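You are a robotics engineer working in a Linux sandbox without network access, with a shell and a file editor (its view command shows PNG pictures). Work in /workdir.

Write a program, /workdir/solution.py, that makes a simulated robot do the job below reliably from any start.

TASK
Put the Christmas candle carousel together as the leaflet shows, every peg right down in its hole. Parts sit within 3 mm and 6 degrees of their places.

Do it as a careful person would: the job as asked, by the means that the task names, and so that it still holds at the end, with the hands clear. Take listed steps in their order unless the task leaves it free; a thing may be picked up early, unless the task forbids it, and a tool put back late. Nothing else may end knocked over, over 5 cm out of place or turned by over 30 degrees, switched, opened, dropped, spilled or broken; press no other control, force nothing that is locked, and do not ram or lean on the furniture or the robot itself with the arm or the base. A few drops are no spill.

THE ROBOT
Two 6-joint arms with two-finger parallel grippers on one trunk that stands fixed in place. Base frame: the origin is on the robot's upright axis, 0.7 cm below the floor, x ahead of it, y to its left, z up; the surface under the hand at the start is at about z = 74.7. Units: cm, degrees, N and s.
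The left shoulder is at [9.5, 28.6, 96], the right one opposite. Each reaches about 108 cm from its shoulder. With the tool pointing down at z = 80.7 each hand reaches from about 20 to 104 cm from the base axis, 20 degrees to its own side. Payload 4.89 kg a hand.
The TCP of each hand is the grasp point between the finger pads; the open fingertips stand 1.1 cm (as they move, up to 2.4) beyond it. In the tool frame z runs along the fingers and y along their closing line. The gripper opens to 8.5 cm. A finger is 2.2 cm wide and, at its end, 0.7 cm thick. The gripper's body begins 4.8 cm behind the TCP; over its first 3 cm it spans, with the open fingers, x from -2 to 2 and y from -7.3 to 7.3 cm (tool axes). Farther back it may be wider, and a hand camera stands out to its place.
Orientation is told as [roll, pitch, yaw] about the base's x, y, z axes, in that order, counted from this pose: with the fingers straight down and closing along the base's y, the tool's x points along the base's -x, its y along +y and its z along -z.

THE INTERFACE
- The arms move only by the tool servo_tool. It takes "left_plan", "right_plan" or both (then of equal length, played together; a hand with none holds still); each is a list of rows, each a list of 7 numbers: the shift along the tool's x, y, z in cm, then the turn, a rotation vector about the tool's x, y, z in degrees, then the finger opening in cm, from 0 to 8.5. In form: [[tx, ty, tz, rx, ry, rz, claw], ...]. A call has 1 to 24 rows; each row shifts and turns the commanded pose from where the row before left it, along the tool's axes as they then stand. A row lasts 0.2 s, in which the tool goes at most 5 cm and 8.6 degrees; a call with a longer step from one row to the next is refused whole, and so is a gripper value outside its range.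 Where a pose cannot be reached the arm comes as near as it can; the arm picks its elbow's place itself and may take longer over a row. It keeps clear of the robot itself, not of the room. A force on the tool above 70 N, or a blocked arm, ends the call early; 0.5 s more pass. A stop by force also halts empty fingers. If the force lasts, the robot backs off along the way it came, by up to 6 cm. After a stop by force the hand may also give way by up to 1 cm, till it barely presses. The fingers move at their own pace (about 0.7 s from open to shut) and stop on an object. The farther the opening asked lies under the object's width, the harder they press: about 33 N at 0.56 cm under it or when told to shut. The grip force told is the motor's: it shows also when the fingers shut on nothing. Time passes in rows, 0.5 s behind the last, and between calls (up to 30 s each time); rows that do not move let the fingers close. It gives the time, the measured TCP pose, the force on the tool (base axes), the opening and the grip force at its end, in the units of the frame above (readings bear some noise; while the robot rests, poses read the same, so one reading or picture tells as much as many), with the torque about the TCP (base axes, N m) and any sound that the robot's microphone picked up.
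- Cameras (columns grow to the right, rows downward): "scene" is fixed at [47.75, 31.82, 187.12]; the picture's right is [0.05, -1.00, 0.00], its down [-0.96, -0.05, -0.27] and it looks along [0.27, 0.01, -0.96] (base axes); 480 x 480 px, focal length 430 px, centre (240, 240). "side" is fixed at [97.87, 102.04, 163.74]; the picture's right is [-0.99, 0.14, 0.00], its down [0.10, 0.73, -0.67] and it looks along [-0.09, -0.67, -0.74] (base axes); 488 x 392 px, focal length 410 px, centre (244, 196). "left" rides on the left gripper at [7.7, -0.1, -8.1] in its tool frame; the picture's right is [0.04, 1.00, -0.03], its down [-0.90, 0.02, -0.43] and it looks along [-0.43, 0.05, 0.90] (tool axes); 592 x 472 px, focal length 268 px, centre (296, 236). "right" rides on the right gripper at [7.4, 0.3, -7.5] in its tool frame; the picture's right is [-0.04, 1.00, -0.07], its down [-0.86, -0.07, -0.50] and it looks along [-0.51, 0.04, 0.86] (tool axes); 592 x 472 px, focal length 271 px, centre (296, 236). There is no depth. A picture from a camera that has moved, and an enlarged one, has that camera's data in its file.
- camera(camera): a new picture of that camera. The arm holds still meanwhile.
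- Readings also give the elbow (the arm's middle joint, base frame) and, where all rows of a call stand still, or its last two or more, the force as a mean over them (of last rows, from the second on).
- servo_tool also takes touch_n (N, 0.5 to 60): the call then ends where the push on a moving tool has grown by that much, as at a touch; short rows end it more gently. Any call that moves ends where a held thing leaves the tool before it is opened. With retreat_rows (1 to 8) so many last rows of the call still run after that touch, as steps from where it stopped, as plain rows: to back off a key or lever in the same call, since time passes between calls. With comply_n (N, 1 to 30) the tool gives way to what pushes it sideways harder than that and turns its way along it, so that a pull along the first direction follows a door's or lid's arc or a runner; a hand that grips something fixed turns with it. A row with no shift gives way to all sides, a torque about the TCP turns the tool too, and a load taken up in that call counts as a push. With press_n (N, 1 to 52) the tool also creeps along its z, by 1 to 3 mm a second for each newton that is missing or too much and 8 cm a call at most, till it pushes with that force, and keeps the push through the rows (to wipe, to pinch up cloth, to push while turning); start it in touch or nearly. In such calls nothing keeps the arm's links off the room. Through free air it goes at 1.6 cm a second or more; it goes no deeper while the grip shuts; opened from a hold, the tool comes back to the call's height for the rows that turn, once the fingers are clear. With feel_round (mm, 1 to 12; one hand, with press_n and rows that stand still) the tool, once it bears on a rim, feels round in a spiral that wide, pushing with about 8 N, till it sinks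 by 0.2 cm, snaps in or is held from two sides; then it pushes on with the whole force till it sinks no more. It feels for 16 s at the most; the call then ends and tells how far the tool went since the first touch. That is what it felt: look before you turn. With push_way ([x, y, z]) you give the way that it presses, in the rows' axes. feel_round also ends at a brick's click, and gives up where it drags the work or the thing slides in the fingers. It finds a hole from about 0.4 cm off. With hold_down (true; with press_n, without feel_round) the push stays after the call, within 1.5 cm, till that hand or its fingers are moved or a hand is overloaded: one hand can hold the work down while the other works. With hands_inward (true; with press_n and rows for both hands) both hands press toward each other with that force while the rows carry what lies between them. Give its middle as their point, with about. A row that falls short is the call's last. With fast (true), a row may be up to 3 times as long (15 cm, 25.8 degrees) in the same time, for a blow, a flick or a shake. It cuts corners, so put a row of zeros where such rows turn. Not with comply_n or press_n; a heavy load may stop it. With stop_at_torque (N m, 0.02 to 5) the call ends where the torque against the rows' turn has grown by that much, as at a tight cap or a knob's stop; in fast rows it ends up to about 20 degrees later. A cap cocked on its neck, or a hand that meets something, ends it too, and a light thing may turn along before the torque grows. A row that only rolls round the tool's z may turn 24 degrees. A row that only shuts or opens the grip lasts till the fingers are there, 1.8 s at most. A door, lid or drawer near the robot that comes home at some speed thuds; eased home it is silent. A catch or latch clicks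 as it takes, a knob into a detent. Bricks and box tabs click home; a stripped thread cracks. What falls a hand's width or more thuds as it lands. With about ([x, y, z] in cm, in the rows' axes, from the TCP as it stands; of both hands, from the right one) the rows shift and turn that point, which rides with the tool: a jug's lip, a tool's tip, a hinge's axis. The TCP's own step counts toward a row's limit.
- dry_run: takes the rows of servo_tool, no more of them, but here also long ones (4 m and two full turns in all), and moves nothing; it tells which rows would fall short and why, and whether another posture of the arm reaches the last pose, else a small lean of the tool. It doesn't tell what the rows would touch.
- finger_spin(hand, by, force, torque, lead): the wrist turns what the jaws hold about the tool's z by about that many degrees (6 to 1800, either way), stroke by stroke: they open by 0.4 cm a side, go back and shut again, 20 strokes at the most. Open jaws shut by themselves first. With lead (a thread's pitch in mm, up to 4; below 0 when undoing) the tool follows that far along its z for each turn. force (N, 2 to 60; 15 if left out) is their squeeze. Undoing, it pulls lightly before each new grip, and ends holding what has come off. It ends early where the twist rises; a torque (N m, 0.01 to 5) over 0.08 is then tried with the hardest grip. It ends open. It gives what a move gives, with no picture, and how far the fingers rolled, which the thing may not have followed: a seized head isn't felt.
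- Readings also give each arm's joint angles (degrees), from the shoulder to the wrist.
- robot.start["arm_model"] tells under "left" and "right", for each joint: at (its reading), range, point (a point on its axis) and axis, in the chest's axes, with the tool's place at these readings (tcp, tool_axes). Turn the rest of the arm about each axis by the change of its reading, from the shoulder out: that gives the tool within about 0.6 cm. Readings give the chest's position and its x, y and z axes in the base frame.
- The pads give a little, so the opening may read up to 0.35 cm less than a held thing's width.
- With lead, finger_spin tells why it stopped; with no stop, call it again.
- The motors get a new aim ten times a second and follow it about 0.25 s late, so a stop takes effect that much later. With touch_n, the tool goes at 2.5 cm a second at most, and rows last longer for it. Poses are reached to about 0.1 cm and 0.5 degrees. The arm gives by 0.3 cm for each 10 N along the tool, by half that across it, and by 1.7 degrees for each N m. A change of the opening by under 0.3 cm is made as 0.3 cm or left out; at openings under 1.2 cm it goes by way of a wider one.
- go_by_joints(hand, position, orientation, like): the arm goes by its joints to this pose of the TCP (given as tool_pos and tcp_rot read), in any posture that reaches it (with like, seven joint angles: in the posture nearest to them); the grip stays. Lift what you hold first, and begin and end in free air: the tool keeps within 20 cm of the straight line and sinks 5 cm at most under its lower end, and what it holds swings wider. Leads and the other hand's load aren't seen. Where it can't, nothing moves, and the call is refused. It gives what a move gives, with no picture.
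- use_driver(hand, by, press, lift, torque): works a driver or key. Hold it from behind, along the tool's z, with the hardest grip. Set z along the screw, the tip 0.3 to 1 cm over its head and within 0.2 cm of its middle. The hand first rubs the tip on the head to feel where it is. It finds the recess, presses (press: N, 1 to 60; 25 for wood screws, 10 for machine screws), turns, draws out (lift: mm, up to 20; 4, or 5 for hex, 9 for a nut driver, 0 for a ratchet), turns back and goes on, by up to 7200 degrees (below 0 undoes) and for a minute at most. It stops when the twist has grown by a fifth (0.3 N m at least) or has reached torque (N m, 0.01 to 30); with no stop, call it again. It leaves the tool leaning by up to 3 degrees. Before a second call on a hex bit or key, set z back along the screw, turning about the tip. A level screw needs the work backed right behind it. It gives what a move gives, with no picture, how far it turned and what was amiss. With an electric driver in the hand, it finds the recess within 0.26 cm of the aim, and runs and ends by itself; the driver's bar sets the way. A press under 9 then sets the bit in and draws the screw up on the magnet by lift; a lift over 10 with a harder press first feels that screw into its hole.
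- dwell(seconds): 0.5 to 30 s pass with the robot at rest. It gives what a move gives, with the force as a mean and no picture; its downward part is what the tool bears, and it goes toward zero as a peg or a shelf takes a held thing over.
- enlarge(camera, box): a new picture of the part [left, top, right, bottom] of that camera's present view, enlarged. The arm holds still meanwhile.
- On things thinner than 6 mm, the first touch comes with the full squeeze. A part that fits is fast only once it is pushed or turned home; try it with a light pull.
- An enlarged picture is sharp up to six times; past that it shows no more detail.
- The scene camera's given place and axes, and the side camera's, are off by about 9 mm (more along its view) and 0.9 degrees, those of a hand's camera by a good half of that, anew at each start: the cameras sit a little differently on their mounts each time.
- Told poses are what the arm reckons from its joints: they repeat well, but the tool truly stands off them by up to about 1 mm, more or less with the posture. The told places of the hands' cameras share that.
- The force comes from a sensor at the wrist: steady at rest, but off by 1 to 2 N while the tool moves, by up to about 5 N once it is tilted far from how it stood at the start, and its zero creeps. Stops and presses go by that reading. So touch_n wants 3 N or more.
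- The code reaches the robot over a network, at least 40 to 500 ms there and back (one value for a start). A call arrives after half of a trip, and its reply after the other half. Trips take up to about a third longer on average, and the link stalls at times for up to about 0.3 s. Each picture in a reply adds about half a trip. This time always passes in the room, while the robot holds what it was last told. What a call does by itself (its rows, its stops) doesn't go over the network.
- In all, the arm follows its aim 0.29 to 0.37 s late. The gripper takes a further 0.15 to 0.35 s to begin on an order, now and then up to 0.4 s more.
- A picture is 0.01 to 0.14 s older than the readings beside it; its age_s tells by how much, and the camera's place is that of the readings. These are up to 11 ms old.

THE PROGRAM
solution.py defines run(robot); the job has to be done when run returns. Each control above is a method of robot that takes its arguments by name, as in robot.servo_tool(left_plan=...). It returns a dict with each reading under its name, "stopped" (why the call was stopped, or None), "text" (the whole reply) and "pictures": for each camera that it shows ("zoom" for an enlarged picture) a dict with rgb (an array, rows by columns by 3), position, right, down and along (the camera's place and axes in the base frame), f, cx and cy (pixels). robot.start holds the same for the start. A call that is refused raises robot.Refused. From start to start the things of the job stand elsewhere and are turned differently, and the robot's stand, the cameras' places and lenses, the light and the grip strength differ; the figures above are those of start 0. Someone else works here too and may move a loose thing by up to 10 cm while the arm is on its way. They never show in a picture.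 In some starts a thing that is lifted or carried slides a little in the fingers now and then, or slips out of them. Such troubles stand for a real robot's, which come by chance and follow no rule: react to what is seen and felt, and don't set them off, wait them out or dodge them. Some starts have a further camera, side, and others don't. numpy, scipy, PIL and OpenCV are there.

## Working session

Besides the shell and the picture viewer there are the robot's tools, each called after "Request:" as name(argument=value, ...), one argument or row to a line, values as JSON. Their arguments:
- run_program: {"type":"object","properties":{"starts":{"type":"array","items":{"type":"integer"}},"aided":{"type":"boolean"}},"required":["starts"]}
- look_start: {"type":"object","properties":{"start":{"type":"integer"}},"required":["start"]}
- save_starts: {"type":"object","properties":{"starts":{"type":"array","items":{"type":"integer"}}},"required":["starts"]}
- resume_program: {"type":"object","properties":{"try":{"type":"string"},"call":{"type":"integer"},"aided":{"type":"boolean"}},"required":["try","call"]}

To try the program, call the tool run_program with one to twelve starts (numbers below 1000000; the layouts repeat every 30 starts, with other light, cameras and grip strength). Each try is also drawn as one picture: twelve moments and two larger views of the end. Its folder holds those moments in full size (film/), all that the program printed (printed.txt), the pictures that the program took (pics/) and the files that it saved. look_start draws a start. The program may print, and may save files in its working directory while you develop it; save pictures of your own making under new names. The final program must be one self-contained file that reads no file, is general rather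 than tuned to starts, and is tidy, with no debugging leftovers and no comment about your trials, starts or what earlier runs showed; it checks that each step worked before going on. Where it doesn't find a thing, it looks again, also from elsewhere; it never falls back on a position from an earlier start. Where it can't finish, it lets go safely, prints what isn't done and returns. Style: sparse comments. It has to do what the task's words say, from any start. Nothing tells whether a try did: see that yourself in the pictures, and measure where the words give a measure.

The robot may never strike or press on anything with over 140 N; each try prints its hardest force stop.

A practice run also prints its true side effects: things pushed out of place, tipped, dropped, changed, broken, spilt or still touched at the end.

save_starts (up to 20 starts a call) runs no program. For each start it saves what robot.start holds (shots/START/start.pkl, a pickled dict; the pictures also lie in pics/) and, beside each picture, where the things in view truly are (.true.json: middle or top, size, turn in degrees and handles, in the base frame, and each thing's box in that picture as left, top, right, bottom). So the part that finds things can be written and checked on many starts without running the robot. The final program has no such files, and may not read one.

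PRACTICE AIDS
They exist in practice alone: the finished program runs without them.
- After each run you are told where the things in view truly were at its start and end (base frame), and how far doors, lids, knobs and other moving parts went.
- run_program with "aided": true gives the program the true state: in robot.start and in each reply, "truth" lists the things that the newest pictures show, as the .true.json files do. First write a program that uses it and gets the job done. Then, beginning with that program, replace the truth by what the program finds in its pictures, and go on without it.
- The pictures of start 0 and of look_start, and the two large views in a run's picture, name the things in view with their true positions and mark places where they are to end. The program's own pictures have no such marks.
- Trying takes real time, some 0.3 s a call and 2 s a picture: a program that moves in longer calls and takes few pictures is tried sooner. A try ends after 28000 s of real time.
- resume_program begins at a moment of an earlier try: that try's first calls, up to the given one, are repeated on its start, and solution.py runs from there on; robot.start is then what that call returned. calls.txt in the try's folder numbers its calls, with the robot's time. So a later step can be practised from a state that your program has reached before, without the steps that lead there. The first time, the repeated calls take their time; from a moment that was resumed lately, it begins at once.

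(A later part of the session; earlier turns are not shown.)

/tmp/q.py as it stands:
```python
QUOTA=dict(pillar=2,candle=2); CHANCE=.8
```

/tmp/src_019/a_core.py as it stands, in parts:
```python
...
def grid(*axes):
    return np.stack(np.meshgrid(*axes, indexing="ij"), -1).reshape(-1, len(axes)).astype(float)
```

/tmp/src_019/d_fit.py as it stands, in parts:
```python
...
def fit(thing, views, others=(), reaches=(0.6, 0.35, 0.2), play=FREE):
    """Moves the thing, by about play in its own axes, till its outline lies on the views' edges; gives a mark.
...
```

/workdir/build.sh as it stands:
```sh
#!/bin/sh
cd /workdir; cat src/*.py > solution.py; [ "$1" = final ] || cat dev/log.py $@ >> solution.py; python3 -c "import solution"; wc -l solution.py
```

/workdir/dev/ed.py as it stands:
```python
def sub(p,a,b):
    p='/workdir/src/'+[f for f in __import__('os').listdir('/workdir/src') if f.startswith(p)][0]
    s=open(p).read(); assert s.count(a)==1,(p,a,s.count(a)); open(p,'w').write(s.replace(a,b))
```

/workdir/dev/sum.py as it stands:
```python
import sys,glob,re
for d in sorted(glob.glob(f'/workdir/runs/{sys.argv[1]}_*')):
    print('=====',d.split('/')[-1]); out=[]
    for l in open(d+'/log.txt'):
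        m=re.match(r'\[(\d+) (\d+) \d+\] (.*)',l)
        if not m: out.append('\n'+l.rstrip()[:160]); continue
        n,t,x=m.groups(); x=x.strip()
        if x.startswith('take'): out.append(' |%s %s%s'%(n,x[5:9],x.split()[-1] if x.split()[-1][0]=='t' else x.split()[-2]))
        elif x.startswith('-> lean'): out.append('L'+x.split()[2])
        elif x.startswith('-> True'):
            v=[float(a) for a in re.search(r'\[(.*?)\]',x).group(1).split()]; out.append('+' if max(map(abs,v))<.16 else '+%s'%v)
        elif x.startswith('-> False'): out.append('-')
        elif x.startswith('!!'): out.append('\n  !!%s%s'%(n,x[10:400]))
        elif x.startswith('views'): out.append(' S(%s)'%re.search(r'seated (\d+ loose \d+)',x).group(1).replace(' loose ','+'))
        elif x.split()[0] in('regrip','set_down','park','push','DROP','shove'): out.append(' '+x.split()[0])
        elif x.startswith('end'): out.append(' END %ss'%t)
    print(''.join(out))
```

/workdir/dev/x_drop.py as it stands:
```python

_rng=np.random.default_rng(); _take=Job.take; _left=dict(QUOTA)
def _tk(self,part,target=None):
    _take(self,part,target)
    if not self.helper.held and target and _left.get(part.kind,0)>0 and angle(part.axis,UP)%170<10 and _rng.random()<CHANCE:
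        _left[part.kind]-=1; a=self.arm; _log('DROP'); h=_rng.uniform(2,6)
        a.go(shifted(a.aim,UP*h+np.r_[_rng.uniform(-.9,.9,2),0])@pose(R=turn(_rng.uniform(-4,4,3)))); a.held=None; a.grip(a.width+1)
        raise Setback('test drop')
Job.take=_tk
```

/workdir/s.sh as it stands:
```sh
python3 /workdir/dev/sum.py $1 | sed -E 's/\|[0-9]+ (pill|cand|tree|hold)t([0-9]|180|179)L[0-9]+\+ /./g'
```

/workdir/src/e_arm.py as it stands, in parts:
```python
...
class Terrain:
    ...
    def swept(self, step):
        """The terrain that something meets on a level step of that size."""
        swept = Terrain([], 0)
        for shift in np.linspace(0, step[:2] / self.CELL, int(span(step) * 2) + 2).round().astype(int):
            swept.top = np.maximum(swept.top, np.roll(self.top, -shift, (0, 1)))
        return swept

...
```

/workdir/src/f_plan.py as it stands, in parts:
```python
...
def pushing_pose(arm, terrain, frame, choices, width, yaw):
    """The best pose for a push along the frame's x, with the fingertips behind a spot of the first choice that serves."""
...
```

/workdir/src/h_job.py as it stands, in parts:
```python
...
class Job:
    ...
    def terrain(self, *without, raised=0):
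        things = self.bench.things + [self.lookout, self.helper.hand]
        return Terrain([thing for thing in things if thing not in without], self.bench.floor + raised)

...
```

Request:
run_program(
  starts=[180,182,196,202,190],
  aided=true,
)

```text
start 180: the program ran to its end; ended at 1106 s after 824 calls; force stops 0; side effects: none; picture: runs/020_start180/film.png
truly, at the start (base frame, cm): carousel fan middle [106.6, 59.1, 78.4], turned 116.0 degrees; carousel roof middle [80.4, 58.1, 76.9], turned -137.0 degrees; snowman turntable middle [88.9, 46.7, 84.5], turned -132.0 degrees; carousel base middle [79.9, 30.2, 76.9], turned -123.0 degrees; carousel pillar middle [75.4, 13.1, 82.3], turned -7.0 degrees; candle holder middle [71.6, 49.5, 76.1], turned 32.0 degrees; carousel candle middle [72.1, 16.0, 79.2], turned -83.0 degrees; wooden fir tree middle [56.0, 15.7, 79.1], turned -83.0 degrees; carousel pillar middle [70.8, 7.9, 82.3], turned -131.0 degrees; candle holder middle [42.0, 11.2, 77.3], turned -166.0 degrees; carousel candle middle [63.1, 13.2, 79.2], turned 53.0 degrees; wooden fir tree middle [57.9, -6.2, 79.1], turned 12.0 degrees; carousel pillar middle [64.8, 4.3, 82.1], turned 63.0 degrees; candle holder middle [68.7, 40.1, 77.3], turned 135.0 degrees; carousel candle middle [61.8, 4.7, 79.2], turned 158.0 degrees; wooden fir tree middle [47.7, 27.2, 75.8], turned 12.0 degrees
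truly, at the end (base frame, cm): carousel fan middle [80.0, 30.1, 95.2], turned 92.0 degrees; carousel roof middle [79.9, 30.2, 89.6], turned -123.0 degrees; snowman turntable middle [80.0, 30.2, 85.5], turned -147.0 degrees; carousel base middle [79.9, 30.2, 76.9], turned -123.0 degrees; carousel pillar middle [81.1, 24.6, 83.1], turned -59.0 degrees; candle holder middle [69.9, 28.0, 78.3], turned -13.0 degrees; carousel candle middle [90.0, 32.3, 81.6], turned -96.0 degrees; wooden fir tree middle [84.0, 36.4, 80.1], turned 169.0 degrees; carousel pillar middle [85.5, 31.4, 83.1], turned -103.0 degrees; candle holder middle [90.0, 32.4, 78.3], turned -93.0 degrees; carousel candle middle [77.8, 40.2, 81.6], turned -107.0 degrees; wooden fir tree middle [86.1, 26.1, 80.1], turned 171.0 degrees; carousel pillar middle [74.4, 29.0, 83.1], turned -78.0 degrees; candle holder middle [77.8, 40.2, 78.3], turned 77.0 degrees; carousel candle middle [82.0, 20.1, 81.6], turned -101.0 degrees; wooden fir tree middle [73.7, 34.2, 80.1], turned -42.0 degrees
Looking again: test drop
Looking again: test drop
Looking again: the holder has slipped out of the fingers
Looking again: test drop
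Looking again: test drop
The carousel is complete.

start 182: the program ran to its end; ended at 1278 s after 810 calls; force stops 0; side effects: none; picture: runs/020_start182/film.png
truly, at the start (base frame, cm): carousel fan middle [103.5, 67.1, 78.5], turned 167.0 degrees; carousel roof middle [87.1, 54.2, 77.4], turned 43.0 degrees; snowman turntable middle [90.1, 37.5, 84.6], turned -177.0 degrees; carousel base middle [70.8, 45.0, 77.1], turned 134.0 degrees; carousel pillar middle [72.7, 18.9, 82.4], turned -134.0 degrees; candle holder middle [85.9, 24.9, 76.0], turned -163.0 degrees; carousel candle middle [65.3, 25.4, 79.3], turned -68.0 degrees; wooden fir tree middle [47.8, 5.1, 78.1], turned -58.0 degrees; carousel pillar middle [67.9, 14.0, 82.4], turned -90.0 degrees; candle holder middle [52.7, 23.4, 77.5], turned 86.0 degrees; carousel candle middle [63.0, 18.7, 79.3], turned 77.0 degrees; wooden fir tree middle [65.8, -2.5, 76.8], turned 57.0 degrees; carousel pillar middle [61.5, 10.7, 82.2], turned 126.0 degrees; candle holder middle [46.1, 28.0, 76.0], turned 27.0 degrees; carousel candle middle [58.3, 13.8, 79.3], turned -145.0 degrees; wooden fir tree middle [43.3, 12.6, 79.2], turned 75.0 degrees
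truly, at the end (base frame, cm): carousel fan middle [74.5, 41.5, 95.1], turned 152.0 degrees; carousel roof middle [74.4, 41.5, 89.6], turned 43.0 degrees; snowman turntable middle [74.4, 41.5, 85.5], turned -170.0 degrees; carousel base middle [74.4, 41.5, 77.1], turned 133.0 degrees; carousel pillar middle [74.2, 36.0, 83.2], turned -16.0 degrees; candle holder middle [64.3, 41.8, 78.4], turned -112.0 degrees; carousel candle middle [74.1, 31.4, 81.7], turned 15.0 degrees; wooden fir tree middle [69.4, 46.8, 80.2], turned -111.0 degrees; carousel pillar middle [80.0, 41.3, 83.2], turned -64.0 degrees; candle holder middle [74.7, 51.6, 78.4], turned 146.0 degrees; carousel candle middle [84.5, 41.2, 81.7], turned 109.0 degrees; wooden fir tree middle [69.1, 36.5, 80.2], turned 145.0 degrees; carousel pillar middle [74.6, 47.0, 83.2], turned -152.0 degrees; candle holder middle [74.1, 31.4, 78.4], turned -5.0 degrees; carousel candle middle [74.8, 51.6, 81.7], turned -76.0 degrees; wooden fir tree middle [79.4, 36.1, 80.2], turned -134.0 degrees
Looking again: test drop
Looking again: test drop
Looking again: test drop
Looking again: test drop
The carousel is complete.

start 196: the program ran to its end; ended at 923 s after 681 calls; force stops 0; side effects: none; picture: runs/020_start196/film.png
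truly, at the start (base frame, cm): carousel fan middle [111.9, 50.1, 78.3], turned 43.0 degrees; carousel roof middle [88.5, 49.5, 77.2], turned 158.0 degrees; snowman turntable middle [107.6, 24.4, 76.7], turned -151.0 degrees; carousel base middle [81.9, 31.8, 76.9], turned -53.0 degrees; carousel pillar middle [75.2, 13.9, 82.0], turned -21.0 degrees; candle holder middle [54.7, 24.9, 77.3], turned -165.0 degrees; carousel candle middle [70.6, 18.5, 79.0], turned 19.0 degrees; wooden fir tree middle [90.6, 23.1, 77.8], turned -5.0 degrees; carousel pillar middle [70.6, 9.3, 82.0], turned 125.0 degrees; candle holder middle [56.0, -10.8, 76.2], turned -86.0 degrees; carousel candle middle [66.1, 13.9, 79.0], turned -6.0 degrees; wooden fir tree middle [71.4, 13.7, 79.0], turned 45.0 degrees; carousel pillar middle [66.0, 4.8, 82.0], turned -135.0 degrees; candle holder middle [45.6, 9.6, 77.3], turned 36.0 degrees; carousel candle middle [61.5, 9.4, 79.0], turned -135.0 degrees; wooden fir tree middle [41.0, 13.4, 77.8], turned -116.0 degrees
truly, at the end (base frame, cm): carousel fan middle [82.0, 32.0, 93.9], turned 36.0 degrees; carousel roof middle [82.0, 32.0, 88.7], turned 127.0 degrees; snowman turntable middle [82.0, 32.0, 84.9], turned -56.0 degrees; carousel base middle [82.0, 31.9, 76.9], turned -53.0 degrees; carousel pillar middle [76.8, 32.7, 82.7], turned 81.0 degrees; candle holder middle [80.6, 22.5, 78.2], turned -77.0 degrees; carousel candle middle [91.4, 30.6, 81.3], turned 80.0 degrees; wooden fir tree middle [86.1, 26.4, 79.9], turned -7.0 degrees; carousel pillar middle [87.1, 31.2, 82.7], turned 139.0 degrees; candle holder middle [83.4, 41.4, 78.2], turned -143.0 degrees; carousel candle middle [72.5, 33.4, 81.3], turned 11.0 degrees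; wooden fir tree middle [77.9, 37.5, 79.9], turned -123.0 degrees; carousel pillar middle [82.8, 37.2, 82.7], turned -43.0 degrees; candle holder middle [72.6, 33.4, 78.2], turned 60.0 degrees; carousel candle middle [83.4, 41.4, 81.3], turned -108.0 degrees; wooden fir tree middle [87.5, 36.0, 79.9], turned 134.0 degrees
Looking again: test drop
Looking again: test drop
Looking again: test drop
Looking again: test drop
The carousel is complete.

start 202: the program ran to its end; ended at 1031 s after 718 calls; force stops 0; side effects: none; picture: runs/020_start202/film.png
truly, at the start (base frame, cm): carousel fan middle [109.8, 58.6, 78.1], turned -127.0 degrees; carousel roof middle [82.5, 55.8, 76.9], turned 59.0 degrees; snowman turntable middle [103.7, 33.7, 82.5], turned 7.0 degrees; carousel base middle [80.1, 30.5, 76.6], turned -135.0 degrees; carousel pillar middle [75.6, 14.7, 82.0], turned -139.0 degrees; candle holder middle [54.6, 18.7, 76.7], turned -60.0 degrees; carousel candle middle [72.2, 17.8, 78.9], turned -179.0 degrees; wooden fir tree middle [61.4, 13.1, 77.4], turned -139.0 degrees; carousel pillar middle [70.8, 9.6, 82.0], turned 134.0 degrees; candle holder middle [44.1, 9.2, 77.0], turned -113.0 degrees; carousel candle middle [65.7, 14.3, 78.9], turned 164.0 degrees; wooden fir tree middle [45.0, 16.6, 78.8], turned 16.0 degrees; carousel pillar middle [67.1, 1.7, 81.8], turned 154.0 degrees; candle holder middle [58.1, -3.3, 77.0], turned 167.0 degrees; carousel candle middle [60.2, 11.8, 78.9], turned 35.0 degrees; wooden fir tree middle [63.4, 36.5, 78.8], turned -71.0 degrees
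truly, at the end (base frame, cm): carousel fan middle [80.1, 30.5, 94.9], turned -117.0 degrees; carousel roof middle [80.2, 30.5, 89.3], turned 45.0 degrees; snowman turntable middle [80.1, 30.5, 85.2], turned 38.0 degrees; carousel base middle [80.1, 30.5, 76.6], turned -135.0 degrees; carousel pillar middle [80.1, 36.1, 82.8], turned -56.0 degrees; candle holder middle [69.9, 30.5, 78.0], turned -16.0 degrees; carousel candle middle [90.4, 30.5, 81.2], turned -135.0 degrees; wooden fir tree middle [85.4, 25.3, 79.8], turned 32.0 degrees; carousel pillar middle [80.1, 24.8, 82.8], turned 85.0 degrees; candle holder middle [80.1, 20.2, 78.0], turned -27.0 degrees; carousel candle middle [80.1, 20.2, 81.2], turned -94.0 degrees; wooden fir tree middle [85.4, 35.7, 79.8], turned -106.0 degrees; carousel pillar middle [74.5, 30.5, 82.8], turned -111.0 degrees; candle holder middle [90.4, 30.5, 78.0], turned -113.0 degrees; carousel candle middle [69.9, 30.5, 81.2], turned 25.0 degrees; wooden fir tree middle [74.9, 35.8, 79.8], turned -122.0 degrees
Looking again: test drop
Looking again: test drop
Looking again: test drop
Looking again: the candle is no longer where it was
The carousel is complete.

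start 190: the program ran to its end; ended at 1578 s after 948 calls; force stops 0; side effects: none; picture: runs/020_start190/film.png
truly, at the start (base frame, cm): carousel fan middle [108.4, 57.6, 78.3], turned -5.0 degrees; carousel roof middle [84.3, 45.3, 77.2], turned 141.0 degrees; snowman turntable middle [99.3, 31.9, 84.1], turned -71.0 degrees; carousel base middle [90.8, 17.2, 76.6], turned 40.0 degrees; carousel pillar middle [76.1, 10.4, 82.0], turned 127.0 degrees; candle holder middle [54.2, 10.8, 77.3], turned 71.0 degrees; carousel candle middle [71.3, 14.7, 79.1], turned 57.0 degrees; wooden fir tree middle [75.1, 46.8, 77.8], turned 63.0 degrees; carousel pillar middle [71.8, 5.5, 82.0], turned 43.0 degrees; candle holder middle [68.1, 33.9, 77.3], turned 9.0 degrees; carousel candle middle [66.9, 9.8, 79.1], turned 174.0 degrees; wooden fir tree middle [44.5, 7.7, 79.0], turned 177.0 degrees; carousel pillar middle [67.4, 0.6, 82.0], turned -134.0 degrees; candle holder middle [62.4, 32.6, 76.2], turned 74.0 degrees; carousel candle middle [62.5, 5.0, 79.1], turned 170.0 degrees; wooden fir tree middle [50.8, -4.1, 77.8], turned -67.0 degrees
truly, at the end (base frame, cm): carousel fan middle [81.2, 27.9, 94.1], turned -14.0 degrees; carousel roof middle [81.2, 27.9, 88.9], turned 131.0 degrees; snowman turntable middle [81.3, 27.9, 85.0], turned -58.0 degrees; carousel base middle [81.3, 27.9, 76.9], turned 40.0 degrees; carousel pillar middle [86.6, 27.4, 82.8], turned 140.0 degrees; candle holder middle [71.7, 28.6, 78.2], turned 89.0 degrees; carousel candle middle [82.1, 37.5, 81.3], turned 117.0 degrees; wooden fir tree middle [85.8, 22.5, 79.9], turned 171.0 degrees; carousel pillar middle [76.0, 28.3, 82.8], turned -2.0 degrees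; candle holder middle [82.1, 37.5, 78.2], turned -78.0 degrees; carousel candle middle [91.0, 27.1, 81.3], turned -150.0 degrees; wooden fir tree middle [75.9, 23.3, 79.9], turned -121.0 degrees; carousel pillar middle [80.8, 22.6, 82.8], turned 171.0 degrees; candle holder middle [80.5, 18.3, 78.2], turned 152.0 degrees; carousel candle middle [80.5, 18.3, 81.3], turned -82.0 degrees; wooden fir tree middle [76.7, 33.2, 79.9], turned -94.0 degrees
Looking again: the roof is no longer where it was
Looking again: the base can't be pushed on
Looking again: test drop
Looking again: test drop
Looking again: the pillar can't be gripped
Looking again: test drop
Looking again: test drop
The carousel is complete.
```

```bash
cd /workdir && ./s.sh 020
```

```text
===== 020_start180
 S(0+19) |56 turnt0L0+ .|85 pillt0L0 DROP S(2+17) |134 pillt0L0 DROP S(2+17) .|196 pillt90L85 regrip |214 pillt71L35+ |231 pillt90L80 regrip |249 pillt71L35+ ..|298 treet100L90 regrip |316 treet71L35+ |333 treet102L120 regrip |353 treet71L35-+[-0.19, 0.01, 0.03] |381 holdt0L10 S(9+10) ...|473 holdt108L100 regrip |491 holdt71L25-+ |520 candt1L0 DROP S(13+6) |569 candt1L0 DROP S(13+6) ..|646 candt71L70 regrip |664 candt71L35+ |681 candt70L70 regrip |699 candt71L30+ S(17+2) |754 rooft10L0+ |770 fan@t0L30+ S(19+0) END 1106s
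===== 020_start182
 S(0+19) push park |56 turnt0L0 set_down push S(0+19) |113 turnt0L0+ |127 pillt0L0 DROP S(1+18) |179 pillt0L0 DROP S(1+18) ..|259 pillt90L95 regrip |278 pillt71L35+ |295 pillt91L105 regrip |314 pillt71L35+ ..|362 treet103L95 regrip |381 treet71L35--+[0.17, 0.21, 0.2] |433 treet60L80 regrip |452 treet71L35+ ..|499 holdt48L40+ |514 holdt50L35-+ .|550 candt2L0 DROP S(14+5) |602 candt1L0 DROP S(14+5) ...S(17+2) |738 rooft1L0+ |753 fan@t0L25+ S(19+0) END 1278s
===== 020_start190
 S(0+19) push park |56 rooft0
  !!61 the roof is no longer where it was S(0+19) push park |99 holdt1L0 set_down push
  !!114 the base can't be pushed on S(0+19) push S(0+19) |194 turnt0L15+ |208 pillt0L0 DROP S(1+18) |257 pillt0L0 DROP S(1+18) ..|335 pillt83L100 regrip |354 pillt71L35+ shove shove S(4+15) shove push S(4+15) |452 pillt88L80 regrip |469 pillt71L40+ ........|609 candt1L0 DROP S(13+6) |658 candt1L0 DROP S(13+6) ...shove push S(16+3) park |792 candt90L130 set_down |803 candt90L85 regrip |821 candt71L40+ S(17+2) |879 rooft0L0+ |894 fan@t0L35+ S(19+0) END 1578s
===== 020_start196
 S(0+19) |54 turnt100L130 regrip |73 turnt71L35+ .|106 pillt1L0 DROP S(2+17) .|170 pillt1L0 DROP S(3+16) |220 pillt95L50+ |235 pillt82L55 regrip |253 pillt71L35+ ........|394 candt1L0 DROP S(13+6) |444 candt2L0 DROP S(13+6) ...|537 candt89L85 regrip |555 candt71L40+ S(17+2) |611 rooft1L5+ |626 fan@t0L45+ S(19+0) END 923s
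===== 020_start202
 S(0+19) |56 turnt23L40+ |70 pillt0L0 DROP S(1+18) ...|166 pillt90L80 regrip |184 pillt71L35+ ...park |247 candt1L15 set_down |259 treet63L75 regrip |277 treet71L20+ ...|339 holdt50L35+ |354 candt2L0 DROP S(13+6) |406 candt1L0 DROP S(13+6) .|471 candt1
  !!477 the candle is no longer where it was S(14+5) .|535 candt95L95 regrip |553 candt71L30+ |570 candt94L95 regrip |588 candt71L20+ S(17+2) |646 rooft1L0+ |661 fan@t1L40+ S(19+0) END 1031s
```

```bash
cd /workdir && grep -n -A8 "^\[471 .*take cand" runs/020_start202/log.txt | cut -c1-200; grep "views" runs/020_start202/log.txt | tail -4 | cut -c1-420; cat dev/replay.py; grep -n "shove" runs/020_start190/log.txt | cut -c1-150;  grep -A4 "\] push" runs/020_start190/log.txt | grep servo | cut -c1-150; python3 dev/zoomfit.py 202 475 477
```

```text
302:[471 706 1258] take candle@[94.4 60.9 78.6] t1 
303-[475 713 1268]    fit examine candle [130, 131] d [ 0.59 -0.51 -1.  ] [ 2.4  3.1 -0. ] sup 0.54 shown 1.09
304-[477 716 1272]    fit take candle [130, 131, 132] d [ 0.26 -0.21 -0.26] [-2.  -1.6 -0. ] sup 0.38 shown 1.78
305-[477 716 1272]    fit take candle [132] d [ 0.02 -0.01  0.01] [-0.   0.1 -0. ] sup 0.09 shown 0.69
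306-[477 716 1272] !! SETBACK the candle is no longer where it was 
307-[477 716 1272] survey
308-[518 746 1333]    fit find_base group [133, 134, 135, 136, 137, 138, 139] d [ 0.01 -0.01  0.01] [-0.1 -0.   0. ] sup 0.75 shown 6.75
309-[518 746 1333] find_parts 
310-[518 746 1337]    views [133, 134, 135, 136, 137, 138, 139] scale 1.038 base@[80.1 30.5 76.5] t0 mat z 75.51 seated 14 loose 5 roof@[82.5 55.8 76.8] t1 m0.66; fan@[109.7  58.6  78. ] t1 m0.66; can
[457 674 1190]    views [118, 119, 120, 121, 122, 123, 124] scale 1.038 base@[80.1 30.5 76.5] t0 mat z 75.51 seated 13 loose 6 roof@[82.5 55.8 76.7] t1 m0.68; fan@[109.7  58.6  78. ] t1 m0.66; candle@[72.1 17.9 78.8] t2 m0.61; candle@[94.4 60.9 78.6] t1 m0.55; candle@[58.8  2.9 77.3] t94 m0.79; candle@[62.  14.  77.3] t96 m0.77
[518 746 1337]    views [133, 134, 135, 136, 137, 138, 139] scale 1.038 base@[80.1 30.5 76.5] t0 mat z 75.51 seated 14 loose 5 roof@[82.5 55.8 76.8] t1 m0.66; fan@[109.7  58.6  78. ] t1 m0.66; candle@[58.8  2.9 77.3] t94 m0.78; candle@[62.  14.  77.3] t95 m0.77; candle@[94.4 60.8 78.7] t1 m0.55
[646 940 1649]    views [167, 168, 169, 170, 171, 172, 173] scale 1.038 base@[80.1 30.6 76.5] t0 mat z 75.51 seated 17 loose 2 roof@[82.5 55.8 76.7] t1 m0.67; fan@[109.7  58.6  78. ] t1 m0.66
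[717 1023 1766]    views [184, 185, 186, 187, 188, 189, 190] scale 1.038 base@[80.1 30.5 76.5] t0 mat z 75.51 seated 19 loose 0 
# replay.py START : re-runs the first survey's search offline, from logged views
from rl import *
import resource
def rss(): return resource.getrusage(0).ru_maxrss//1024
def surveys(d): return sorted(glob.glob(d+'/survey*.pkl'),key=lambda x:int(x.split('survey')[-1][:-4]))
def sviews(d,r): return [rview(d,n)[0].moved(T) for n,T in zip(r['ids'],r['Ts'])]
if __name__=='__main__':
    d=rundir(sys.argv[1]); r=pickle.load(open(surveys(d)[int(sys.argv[2])],'rb')); b=mkbench(r); V=sviews(d,r)
    print('start',rss(),[v.rgb.shape for v in V])
    b.loose=[]; t=time.time(); b.find_parts(V); print('parts',rss(),time.time()-t,len(b.loose))
    for p in b.loose: print(p.kind,p.centre,'t%.0f m%.2f'%(angle(p.axis,UP),p.mark),end='; ')
    b.find_mat(V[-2:-1]); print('mat',rss()); b.find_leaflet(V); print('leaf',rss())
159:[371 578 891] shove pillar@[73.7 -9.  75.2] t92 
160:[371 578 893] shove pillar@[73.7 -9.  75.2] t92 
166:[409 624 970] shove pillar@[73.7 -8.7 75.6] t91 
398:[750 1256 1948] shove candle@[65.8  3.1 76.6] t90 
[113 177 245]    servo {'touch_n': 6}  F [1.6, -1.7, -0.1] w 8.5
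[114 181 258]    servo {'touch_n': 18} stopped in row 17  F [0.7, -1.3, 0.6] w 8.5
[154 233 344]    servo {'touch_n': 6}  F [1.0, -0.4, 0.5] w 8.5
[155 238 356]    servo {'touch_n': 18}  F [3.1, -4.4, 3.6] w 8.5
[411 661 1035]    servo {'touch_n': 6}  F [0.3, -1.0, 0.1] w 0.0
[412 666 1042]    servo {'touch_n': 18}  F [-0.4, -0.5, -0.3] w 0.0
[413 670 1050]    servo {'touch_n': 18}  F [0.2, -0.4, -0.7] w 0.0
[752 1283 1988]    servo {'touch_n': 6}  F [0.7, -0.1, -0.1] w 0.0
[753 1289 2008]    servo {'touch_n': 18}  F [-0.3, 2.5, 3.7] w 0.0
```

View /workdir/v/a.png

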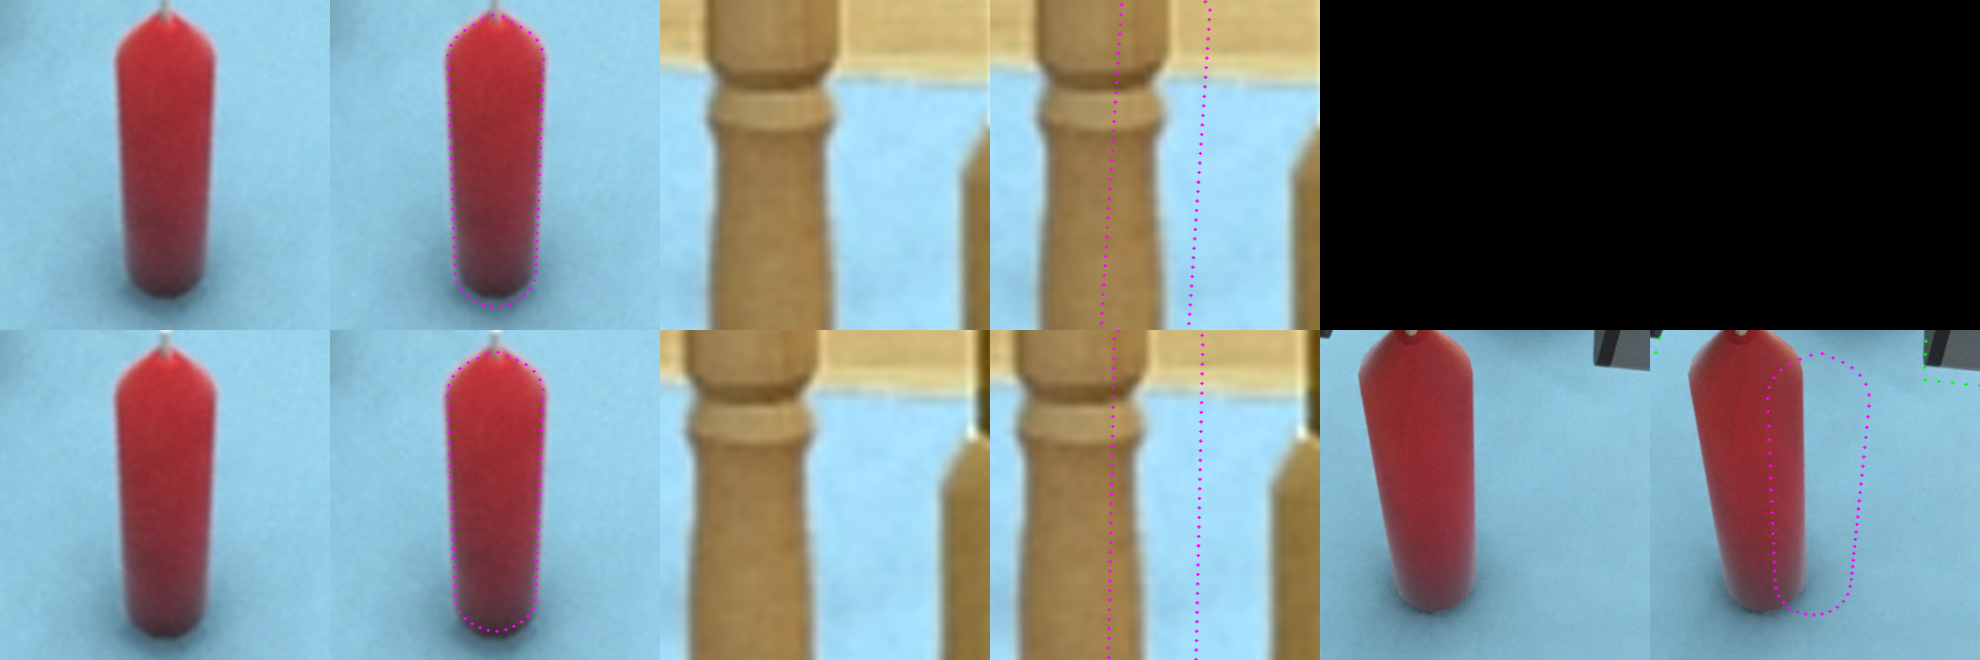

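```bash
cd /workdir && python3 - <<'E'
import sys,re; sys.path.insert(0,'dev')
from ed import sub
sub('h',"fit(part, views, bench.things + [arm.hand, self.helper.hand])","fit(part, views, bench.things + [arm.hand, self.helper.hand], play=(0.1, 0.1, 0.1, 25, 25, 25))")
sub('h',"""            spots = grid([rear - 1.3], np.linspace(-1, 1, 11), [foot + 0.3])
            tool = pushing_pose(self.arm, terrain.swept(ahead * distance), frame, [spots], 0, 90)""","""            spots = [grid([rear - 1.3], np.linspace(-1, 1, 11), [foot + height]) for height in (0.3, 0.7)]
            tool = pushing_pose(self.arm, terrain.swept(ahead * distance), frame, spots, 0, 90)""")
E
echo "QUOTA=dict(turntable=1,tree=1,holder=3,roof=1,fan=1); CHANCE=.85" > /tmp/q.py; sed -i 's/uniform(2,6)/uniform(3,9)/' dev/x_drop.py; ./build.sh /tmp/q.py dev/x_drop.py
```

```text
1723 solution.py
```

Request:
run_program(
  starts=[181,187,189,198,205],
  aided=true,
)

```text
start 181: the program ran to its end; ended at 995 s after 741 calls; force stops 0; side effects: none; picture: runs/021_start181/film.png
truly, at the start (base frame, cm): carousel fan middle [102.0, 66.4, 78.1], turned 112.0 degrees; carousel roof middle [82.7, 54.2, 76.9], turned -22.0 degrees; snowman turntable middle [97.7, 42.8, 84.2], turned -127.0 degrees; carousel base middle [79.7, 34.2, 76.6], turned -132.0 degrees; carousel pillar middle [73.2, 17.6, 82.0], turned -166.0 degrees; candle holder middle [72.8, 50.5, 77.0], turned -50.0 degrees; carousel candle middle [68.1, 22.2, 78.9], turned 3.0 degrees; wooden fir tree middle [67.2, 42.4, 78.8], turned 127.0 degrees; carousel pillar middle [68.6, 12.5, 82.0], turned -132.0 degrees; candle holder middle [59.2, 18.2, 76.8], turned 151.0 degrees; carousel candle middle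 [63.5, 17.1, 78.9], turned -144.0 degrees; wooden fir tree middle [65.5, 30.6, 78.8], turned 76.0 degrees; carousel pillar middle [63.9, 7.4, 82.0], turned 93.0 degrees; candle holder middle [45.7, 27.1, 75.6], turned 159.0 degrees; carousel candle middle [58.9, 12.0, 78.9], turned -23.0 degrees; wooden fir tree middle [63.0, 40.3, 78.8], turned -100.0 degrees
truly, at the end (base frame, cm): carousel fan middle [79.7, 34.1, 94.7], turned 84.0 degrees; carousel roof middle [79.7, 34.1, 89.2], turned -42.0 degrees; snowman turntable middle [79.7, 34.2, 85.1], turned -58.0 degrees; carousel base middle [79.8, 34.1, 76.6], turned -132.0 degrees; carousel pillar middle [79.5, 39.7, 82.8], turned -84.0 degrees; candle holder middle [89.8, 34.6, 78.0], turned -49.0 degrees; carousel candle middle [69.6, 33.6, 81.2], turned 10.0 degrees; wooden fir tree middle [74.8, 28.7, 79.8], turned 103.0 degrees; carousel pillar middle [85.3, 34.4, 82.8], turned -120.0 degrees; candle holder middle [69.7, 33.7, 78.0], turned -166.0 degrees; carousel candle middle [80.2, 24.0, 81.2], turned 173.0 degrees; wooden fir tree middle [85.2, 29.2, 79.8], turned -180.0 degrees; carousel pillar middle [74.2, 33.9, 82.8], turned 115.0 degrees; candle holder middle [79.3, 44.2, 78.0], turned -106.0 degrees; carousel candle middle [89.9, 34.6, 81.2], turned -29.0 degrees; wooden fir tree middle [84.7, 39.6, 79.8], turned 102.0 degrees
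Looking again: test drop
Looking again: test drop
Looking again: test drop
Looking again: test drop
Looking again: test drop
The carousel is complete.

start 187: the program ran to its end; ended at 1500 s after 925 calls; force stops 0; side effects: none; picture: runs/021_start187/film.png
truly, at the start (base frame, cm): carousel fan middle [110.2, 57.5, 77.3], turned 6.0 degrees; carousel roof middle [88.9, 55.8, 76.2], turned -40.0 degrees; snowman turntable middle [100.5, 46.9, 83.1], turned -138.0 degrees; carousel base middle [83.3, 32.3, 75.9], turned -125.0 degrees; carousel pillar middle [73.6, 16.5, 80.8], turned 150.0 degrees; candle holder middle [66.8, 30.3, 76.3], turned 7.0 degrees; carousel candle middle [70.8, 20.0, 78.1], turned 80.0 degrees; wooden fir tree middle [72.5, 37.2, 78.0], turned -76.0 degrees; carousel pillar middle [70.2, 10.7, 81.0], turned 53.0 degrees; candle holder middle [50.4, 27.8, 74.9], turned -150.0 degrees; carousel candle middle [66.5, 13.3, 78.1], turned 171.0 degrees; wooden fir tree middle [60.9, 17.1, 78.0], turned -96.0 degrees; carousel pillar middle [66.1, 4.1, 80.8], turned -11.0 degrees; candle holder middle [39.1, 11.6, 75.1], turned 128.0 degrees; carousel candle middle [58.4, 11.6, 78.1], turned -59.0 degrees; wooden fir tree middle [56.3, 32.1, 76.8], turned -87.0 degrees
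truly, at the end (base frame, cm): carousel fan middle [83.3, 32.4, 93.2], turned 19.0 degrees; carousel roof middle [83.3, 32.4, 87.9], turned -35.0 degrees; snowman turntable middle [83.3, 32.3, 84.0], turned -144.0 degrees; carousel base middle [83.4, 32.3, 75.9], turned -125.0 degrees; carousel pillar middle [78.1, 31.3, 81.8], turned 163.0 degrees; candle holder middle [81.6, 41.8, 77.2], turned 151.0 degrees; carousel candle middle [73.8, 30.6, 80.3], turned 93.0 degrees; wooden fir tree middle [89.1, 28.3, 78.9], turned 92.0 degrees; carousel pillar middle [84.2, 27.1, 81.8], turned 3.0 degrees; candle holder middle [85.1, 22.8, 77.2], turned -149.0 degrees; carousel candle middle [81.6, 41.8, 80.3], turned 127.0 degrees; wooden fir tree middle [77.6, 36.3, 78.9], turned 60.0 degrees; carousel pillar middle [82.4, 37.5, 81.8], turned -57.0 degrees; candle holder middle [73.8, 30.6, 77.2], turned 76.0 degrees; carousel candle middle [92.9, 34.0, 80.3], turned -111.0 degrees; wooden fir tree middle [79.3, 26.5, 78.9], turned -13.0 degrees
Looking again: test drop
Looking again: test drop
Looking again: the tree has slipped out of the fingers
Looking again: test drop
Looking again: test drop
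Looking again: the arm stopped: it fell short
Looking again: the arm stopped: it fell short
Looking again: the arm stopped: it fell short
Looking again: test drop
Looking again: test drop
Looking again: the fan has slipped out of the fingers
The carousel is complete.

start 189: the program ran to its end; ended at 641 s after 626 calls; force stops 0; side effects: cc tree2 on the floor; picture: runs/021_start189/film.png
truly, at the start (base frame, cm): carousel fan middle [111.1, 52.8, 78.2], turned 79.0 degrees; carousel roof middle [87.5, 59.7, 77.0], turned -44.0 degrees; snowman turntable middle [95.6, 36.6, 84.1], turned -90.0 degrees; carousel base middle [88.7, 24.6, 76.8], turned -34.0 degrees; carousel pillar middle [74.0, 12.8, 81.9], turned -135.0 degrees; candle holder middle [57.2, 11.9, 77.4], turned -22.0 degrees; carousel candle middle [70.8, 15.0, 79.0], turned 149.0 degrees; wooden fir tree middle [70.4, 38.4, 78.9], turned -14.0 degrees; carousel pillar middle [66.9, 8.9, 81.7], turned 17.0 degrees; candle holder middle [75.0, 32.4, 77.2], turned -136.0 degrees; carousel candle middle [64.8, 12.7, 79.0], turned -133.0 degrees; wooden fir tree middle [44.0, -1.5, 77.7], turned 32.0 degrees; carousel pillar middle [64.9, 3.5, 81.9], turned -135.0 degrees; candle holder middle [53.6, -9.1, 76.1], turned 77.0 degrees; carousel candle middle [60.2, 8.1, 79.0], turned 120.0 degrees; wooden fir tree middle [64.1, 31.7, 78.9], turned -155.0 degrees
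truly, at the end (base frame, cm): carousel fan middle [111.1, 52.8, 78.2], turned 79.0 degrees; carousel roof middle [87.5, 59.7, 77.0], turned -44.0 degrees; snowman turntable middle [81.2, 29.9, 84.8], turned -96.0 degrees; carousel base middle [81.2, 29.9, 76.8], turned -35.0 degrees; carousel pillar middle [80.3, 35.2, 82.6], turned 170.0 degrees; candle holder middle [57.9, 11.3, 77.0], turned -14.0 degrees; carousel candle middle [70.8, 15.0, 79.0], turned 149.0 degrees; wooden fir tree middle [77.3, 24.3, 79.8], turned 45.0 degrees; carousel pillar middle [82.2, 24.8, 82.6], turned 6.0 degrees; candle holder middle [34.3, -5.0, 76.1], turned 179.0 degrees; carousel candle middle [64.8, 12.7, 79.0], turned -133.0 degrees; wooden fir tree middle [75.5, 33.9, 79.8], turned 30.0 degrees; carousel pillar middle [76.0, 29.0, 82.6], turned -105.0 degrees; candle holder middle [53.6, -9.1, 76.1], turned 77.0 degrees; carousel candle middle [60.2, 8.1, 79.0], turned 120.0 degrees; wooden fir tree middle [96.7, 76.4, 1.8], turned -31.0 degrees
Looking again: the base can't be pushed on
Looking again: test drop
Looking again: test drop
Looking again: a tree is not found
Looking again: a tree is not found
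Looking again: a tree is not found
Looking again: a tree is not found
Looking again: a tree is not found
Looking again: a tree is not found
Looking again: a tree is not found
Not done: tree, holder, holder, holder, holder, candle, candle, candle, candle, roof, fan

start 198: the program ran to its end; ended at 2846 s after 1969 calls; force stops 0; side effects: none; picture: runs/021_start198/film.png
truly, at the start (base frame, cm): carousel fan middle [111.2, 47.2, 76.9], turned -123.0 degrees; carousel roof middle [87.0, 44.0, 75.7], turned 23.0 degrees; snowman turntable middle [99.1, 32.3, 82.5], turned 123.0 degrees; carousel base middle [85.8, 24.8, 75.4], turned -142.0 degrees; carousel pillar middle [79.7, 8.8, 80.5], turned -138.0 degrees; candle holder middle [73.8, 33.0, 75.8], turned 90.0 degrees; carousel candle middle [75.3, 13.6, 77.6], turned -123.0 degrees; wooden fir tree middle [66.4, 0.0, 77.5], turned 30.0 degrees; carousel pillar middle [74.9, 4.4, 80.5], turned -121.0 degrees; candle holder middle [69.4, 29.1, 75.8], turned 110.0 degrees; carousel candle middle [70.5, 9.2, 77.6], turned 17.0 degrees; wooden fir tree middle [55.5, 7.6, 77.5], turned 40.0 degrees; carousel pillar middle [70.1, 0.1, 80.5], turned -61.0 degrees; candle holder middle [53.0, -1.7, 74.5], turned 91.0 degrees; carousel candle middle [65.8, 4.9, 77.6], turned -84.0 degrees; wooden fir tree middle [59.2, 10.6, 77.5], turned -108.0 degrees
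truly, at the end (base frame, cm): carousel fan middle [82.3, 29.5, 92.4], turned -142.0 degrees; carousel roof middle [82.2, 29.5, 87.3], turned 38.0 degrees; snowman turntable middle [82.3, 29.5, 83.4], turned -177.0 degrees; carousel base middle [82.2, 29.4, 75.4], turned -142.0 degrees; carousel pillar middle [87.4, 28.8, 81.2], turned -114.0 degrees; candle holder middle [91.7, 28.2, 76.7], turned 50.0 degrees; carousel candle middle [72.8, 30.6, 79.8], turned -116.0 degrees; wooden fir tree middle [76.8, 25.2, 78.4], turned -14.0 degrees; carousel pillar middle [77.0, 30.0, 81.2], turned -107.0 degrees; candle holder middle [81.1, 20.0, 76.7], turned -61.0 degrees; carousel candle middle [91.7, 28.2, 79.8], turned 3.0 degrees; wooden fir tree middle [87.7, 33.6, 78.4], turned -68.0 degrees; carousel pillar middle [81.6, 24.2, 81.2], turned -128.0 degrees; candle holder middle [83.5, 38.9, 76.7], turned 102.0 degrees; carousel candle middle [83.5, 38.9, 79.8], turned -5.0 degrees; wooden fir tree middle [86.5, 24.0, 78.4], turned -2.0 degrees
Looking again: the roof has slipped out of the fingers
Looking again: test drop
Looking again: the fingers met something
Looking again: the turntable is no longer where it was
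Looking again: test drop
Looking again: test drop
Looking again: test drop
Looking again: test drop
Looking again: test drop
Looking again: the roof has slipped out of the fingers
Looking again: test drop
The carousel is complete.

start 205: the program ran to its end; ended at 759 s after 571 calls; force stops 0; side effects: cc holder3 is still touched; picture: runs/021_start205/film.png
truly, at the start (base frame, cm): carousel fan middle [102.1, 55.6, 76.6], turned -84.0 degrees; carousel roof middle [84.7, 47.7, 75.4], turned 158.0 degrees; snowman turntable middle [94.8, 34.8, 82.5], turned 27.0 degrees; carousel base middle [78.1, 29.3, 75.2], turned -131.0 degrees; carousel pillar middle [72.1, 12.9, 80.4], turned 85.0 degrees; candle holder middle [66.4, 36.4, 75.5], turned -10.0 degrees; carousel candle middle [67.0, 17.3, 77.4], turned 77.0 degrees; wooden fir tree middle [45.9, 6.7, 77.3], turned -10.0 degrees; carousel pillar middle [67.6, 7.9, 80.4], turned -131.0 degrees; candle holder middle [53.9, 27.2, 75.5], turned 57.0 degrees; carousel candle middle [60.9, 13.9, 77.4], turned -115.0 degrees; wooden fir tree middle [36.2, 8.3, 76.1], turned 5.0 degrees; carousel pillar middle [63.2, 2.8, 80.4], turned -153.0 degrees; candle holder middle [40.6, 4.4, 74.1], turned -51.0 degrees; carousel candle middle [58.2, 7.2, 77.4], turned 89.0 degrees; wooden fir tree middle [61.4, 29.6, 77.3], turned 159.0 degrees
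truly, at the end (base frame, cm): carousel fan middle [102.0, 55.6, 76.6], turned -85.0 degrees; carousel roof middle [84.7, 47.7, 75.4], turned 158.0 degrees; snowman turntable middle [78.1, 29.4, 83.4], turned 52.0 degrees; carousel base middle [78.1, 29.3, 75.2], turned -131.0 degrees; carousel pillar middle [78.5, 23.9, 81.2], turned 32.0 degrees; candle holder middle [68.3, 28.7, 76.5], turned 28.0 degrees; carousel candle middle [67.0, 17.3, 77.4], turned 77.0 degrees; wooden fir tree middle [72.7, 34.0, 78.2], turned -156.0 degrees; carousel pillar middle [77.7, 34.8, 81.2], turned -36.0 degrees; candle holder middle [49.2, 29.3, 74.4], turned 60.0 degrees; carousel candle middle [60.9, 13.9, 77.4], turned -115.0 degrees; wooden fir tree middle [83.6, 24.6, 78.2], turned 170.0 degrees; carousel pillar middle [83.5, 29.8, 81.2], turned -123.0 degrees; candle holder middle [78.8, 19.5, 76.5], turned -149.0 degrees; carousel candle middle [58.2, 7.2, 77.4], turned 89.0 degrees; wooden fir tree middle [82.8, 34.8, 78.2], turned 33.0 degrees
Looking again: test drop
Looking again: test drop
Looking again: test drop
Looking again: test drop
Looking again: the holder is no longer where it was
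Looking again: test drop
Looking again: the arm stopped: it fell short
Looking again: the arm stopped: it fell short
Looking again: the arm stopped: it fell short
Looking again: the arm stopped: it fell short
Looking again: the arm stopped: it fell short
Looking again: the arm stopped: it fell short
Looking again: the arm stopped: it fell short
The hands are not clear yet: the arm stopped: it fell short
The hands are not clear yet: the arm stopped: it fell short
The hands are not clear yet: the arm stopped: it fell short
Not done: holder, holder, candle, candle, candle, candle, roof, fan
```

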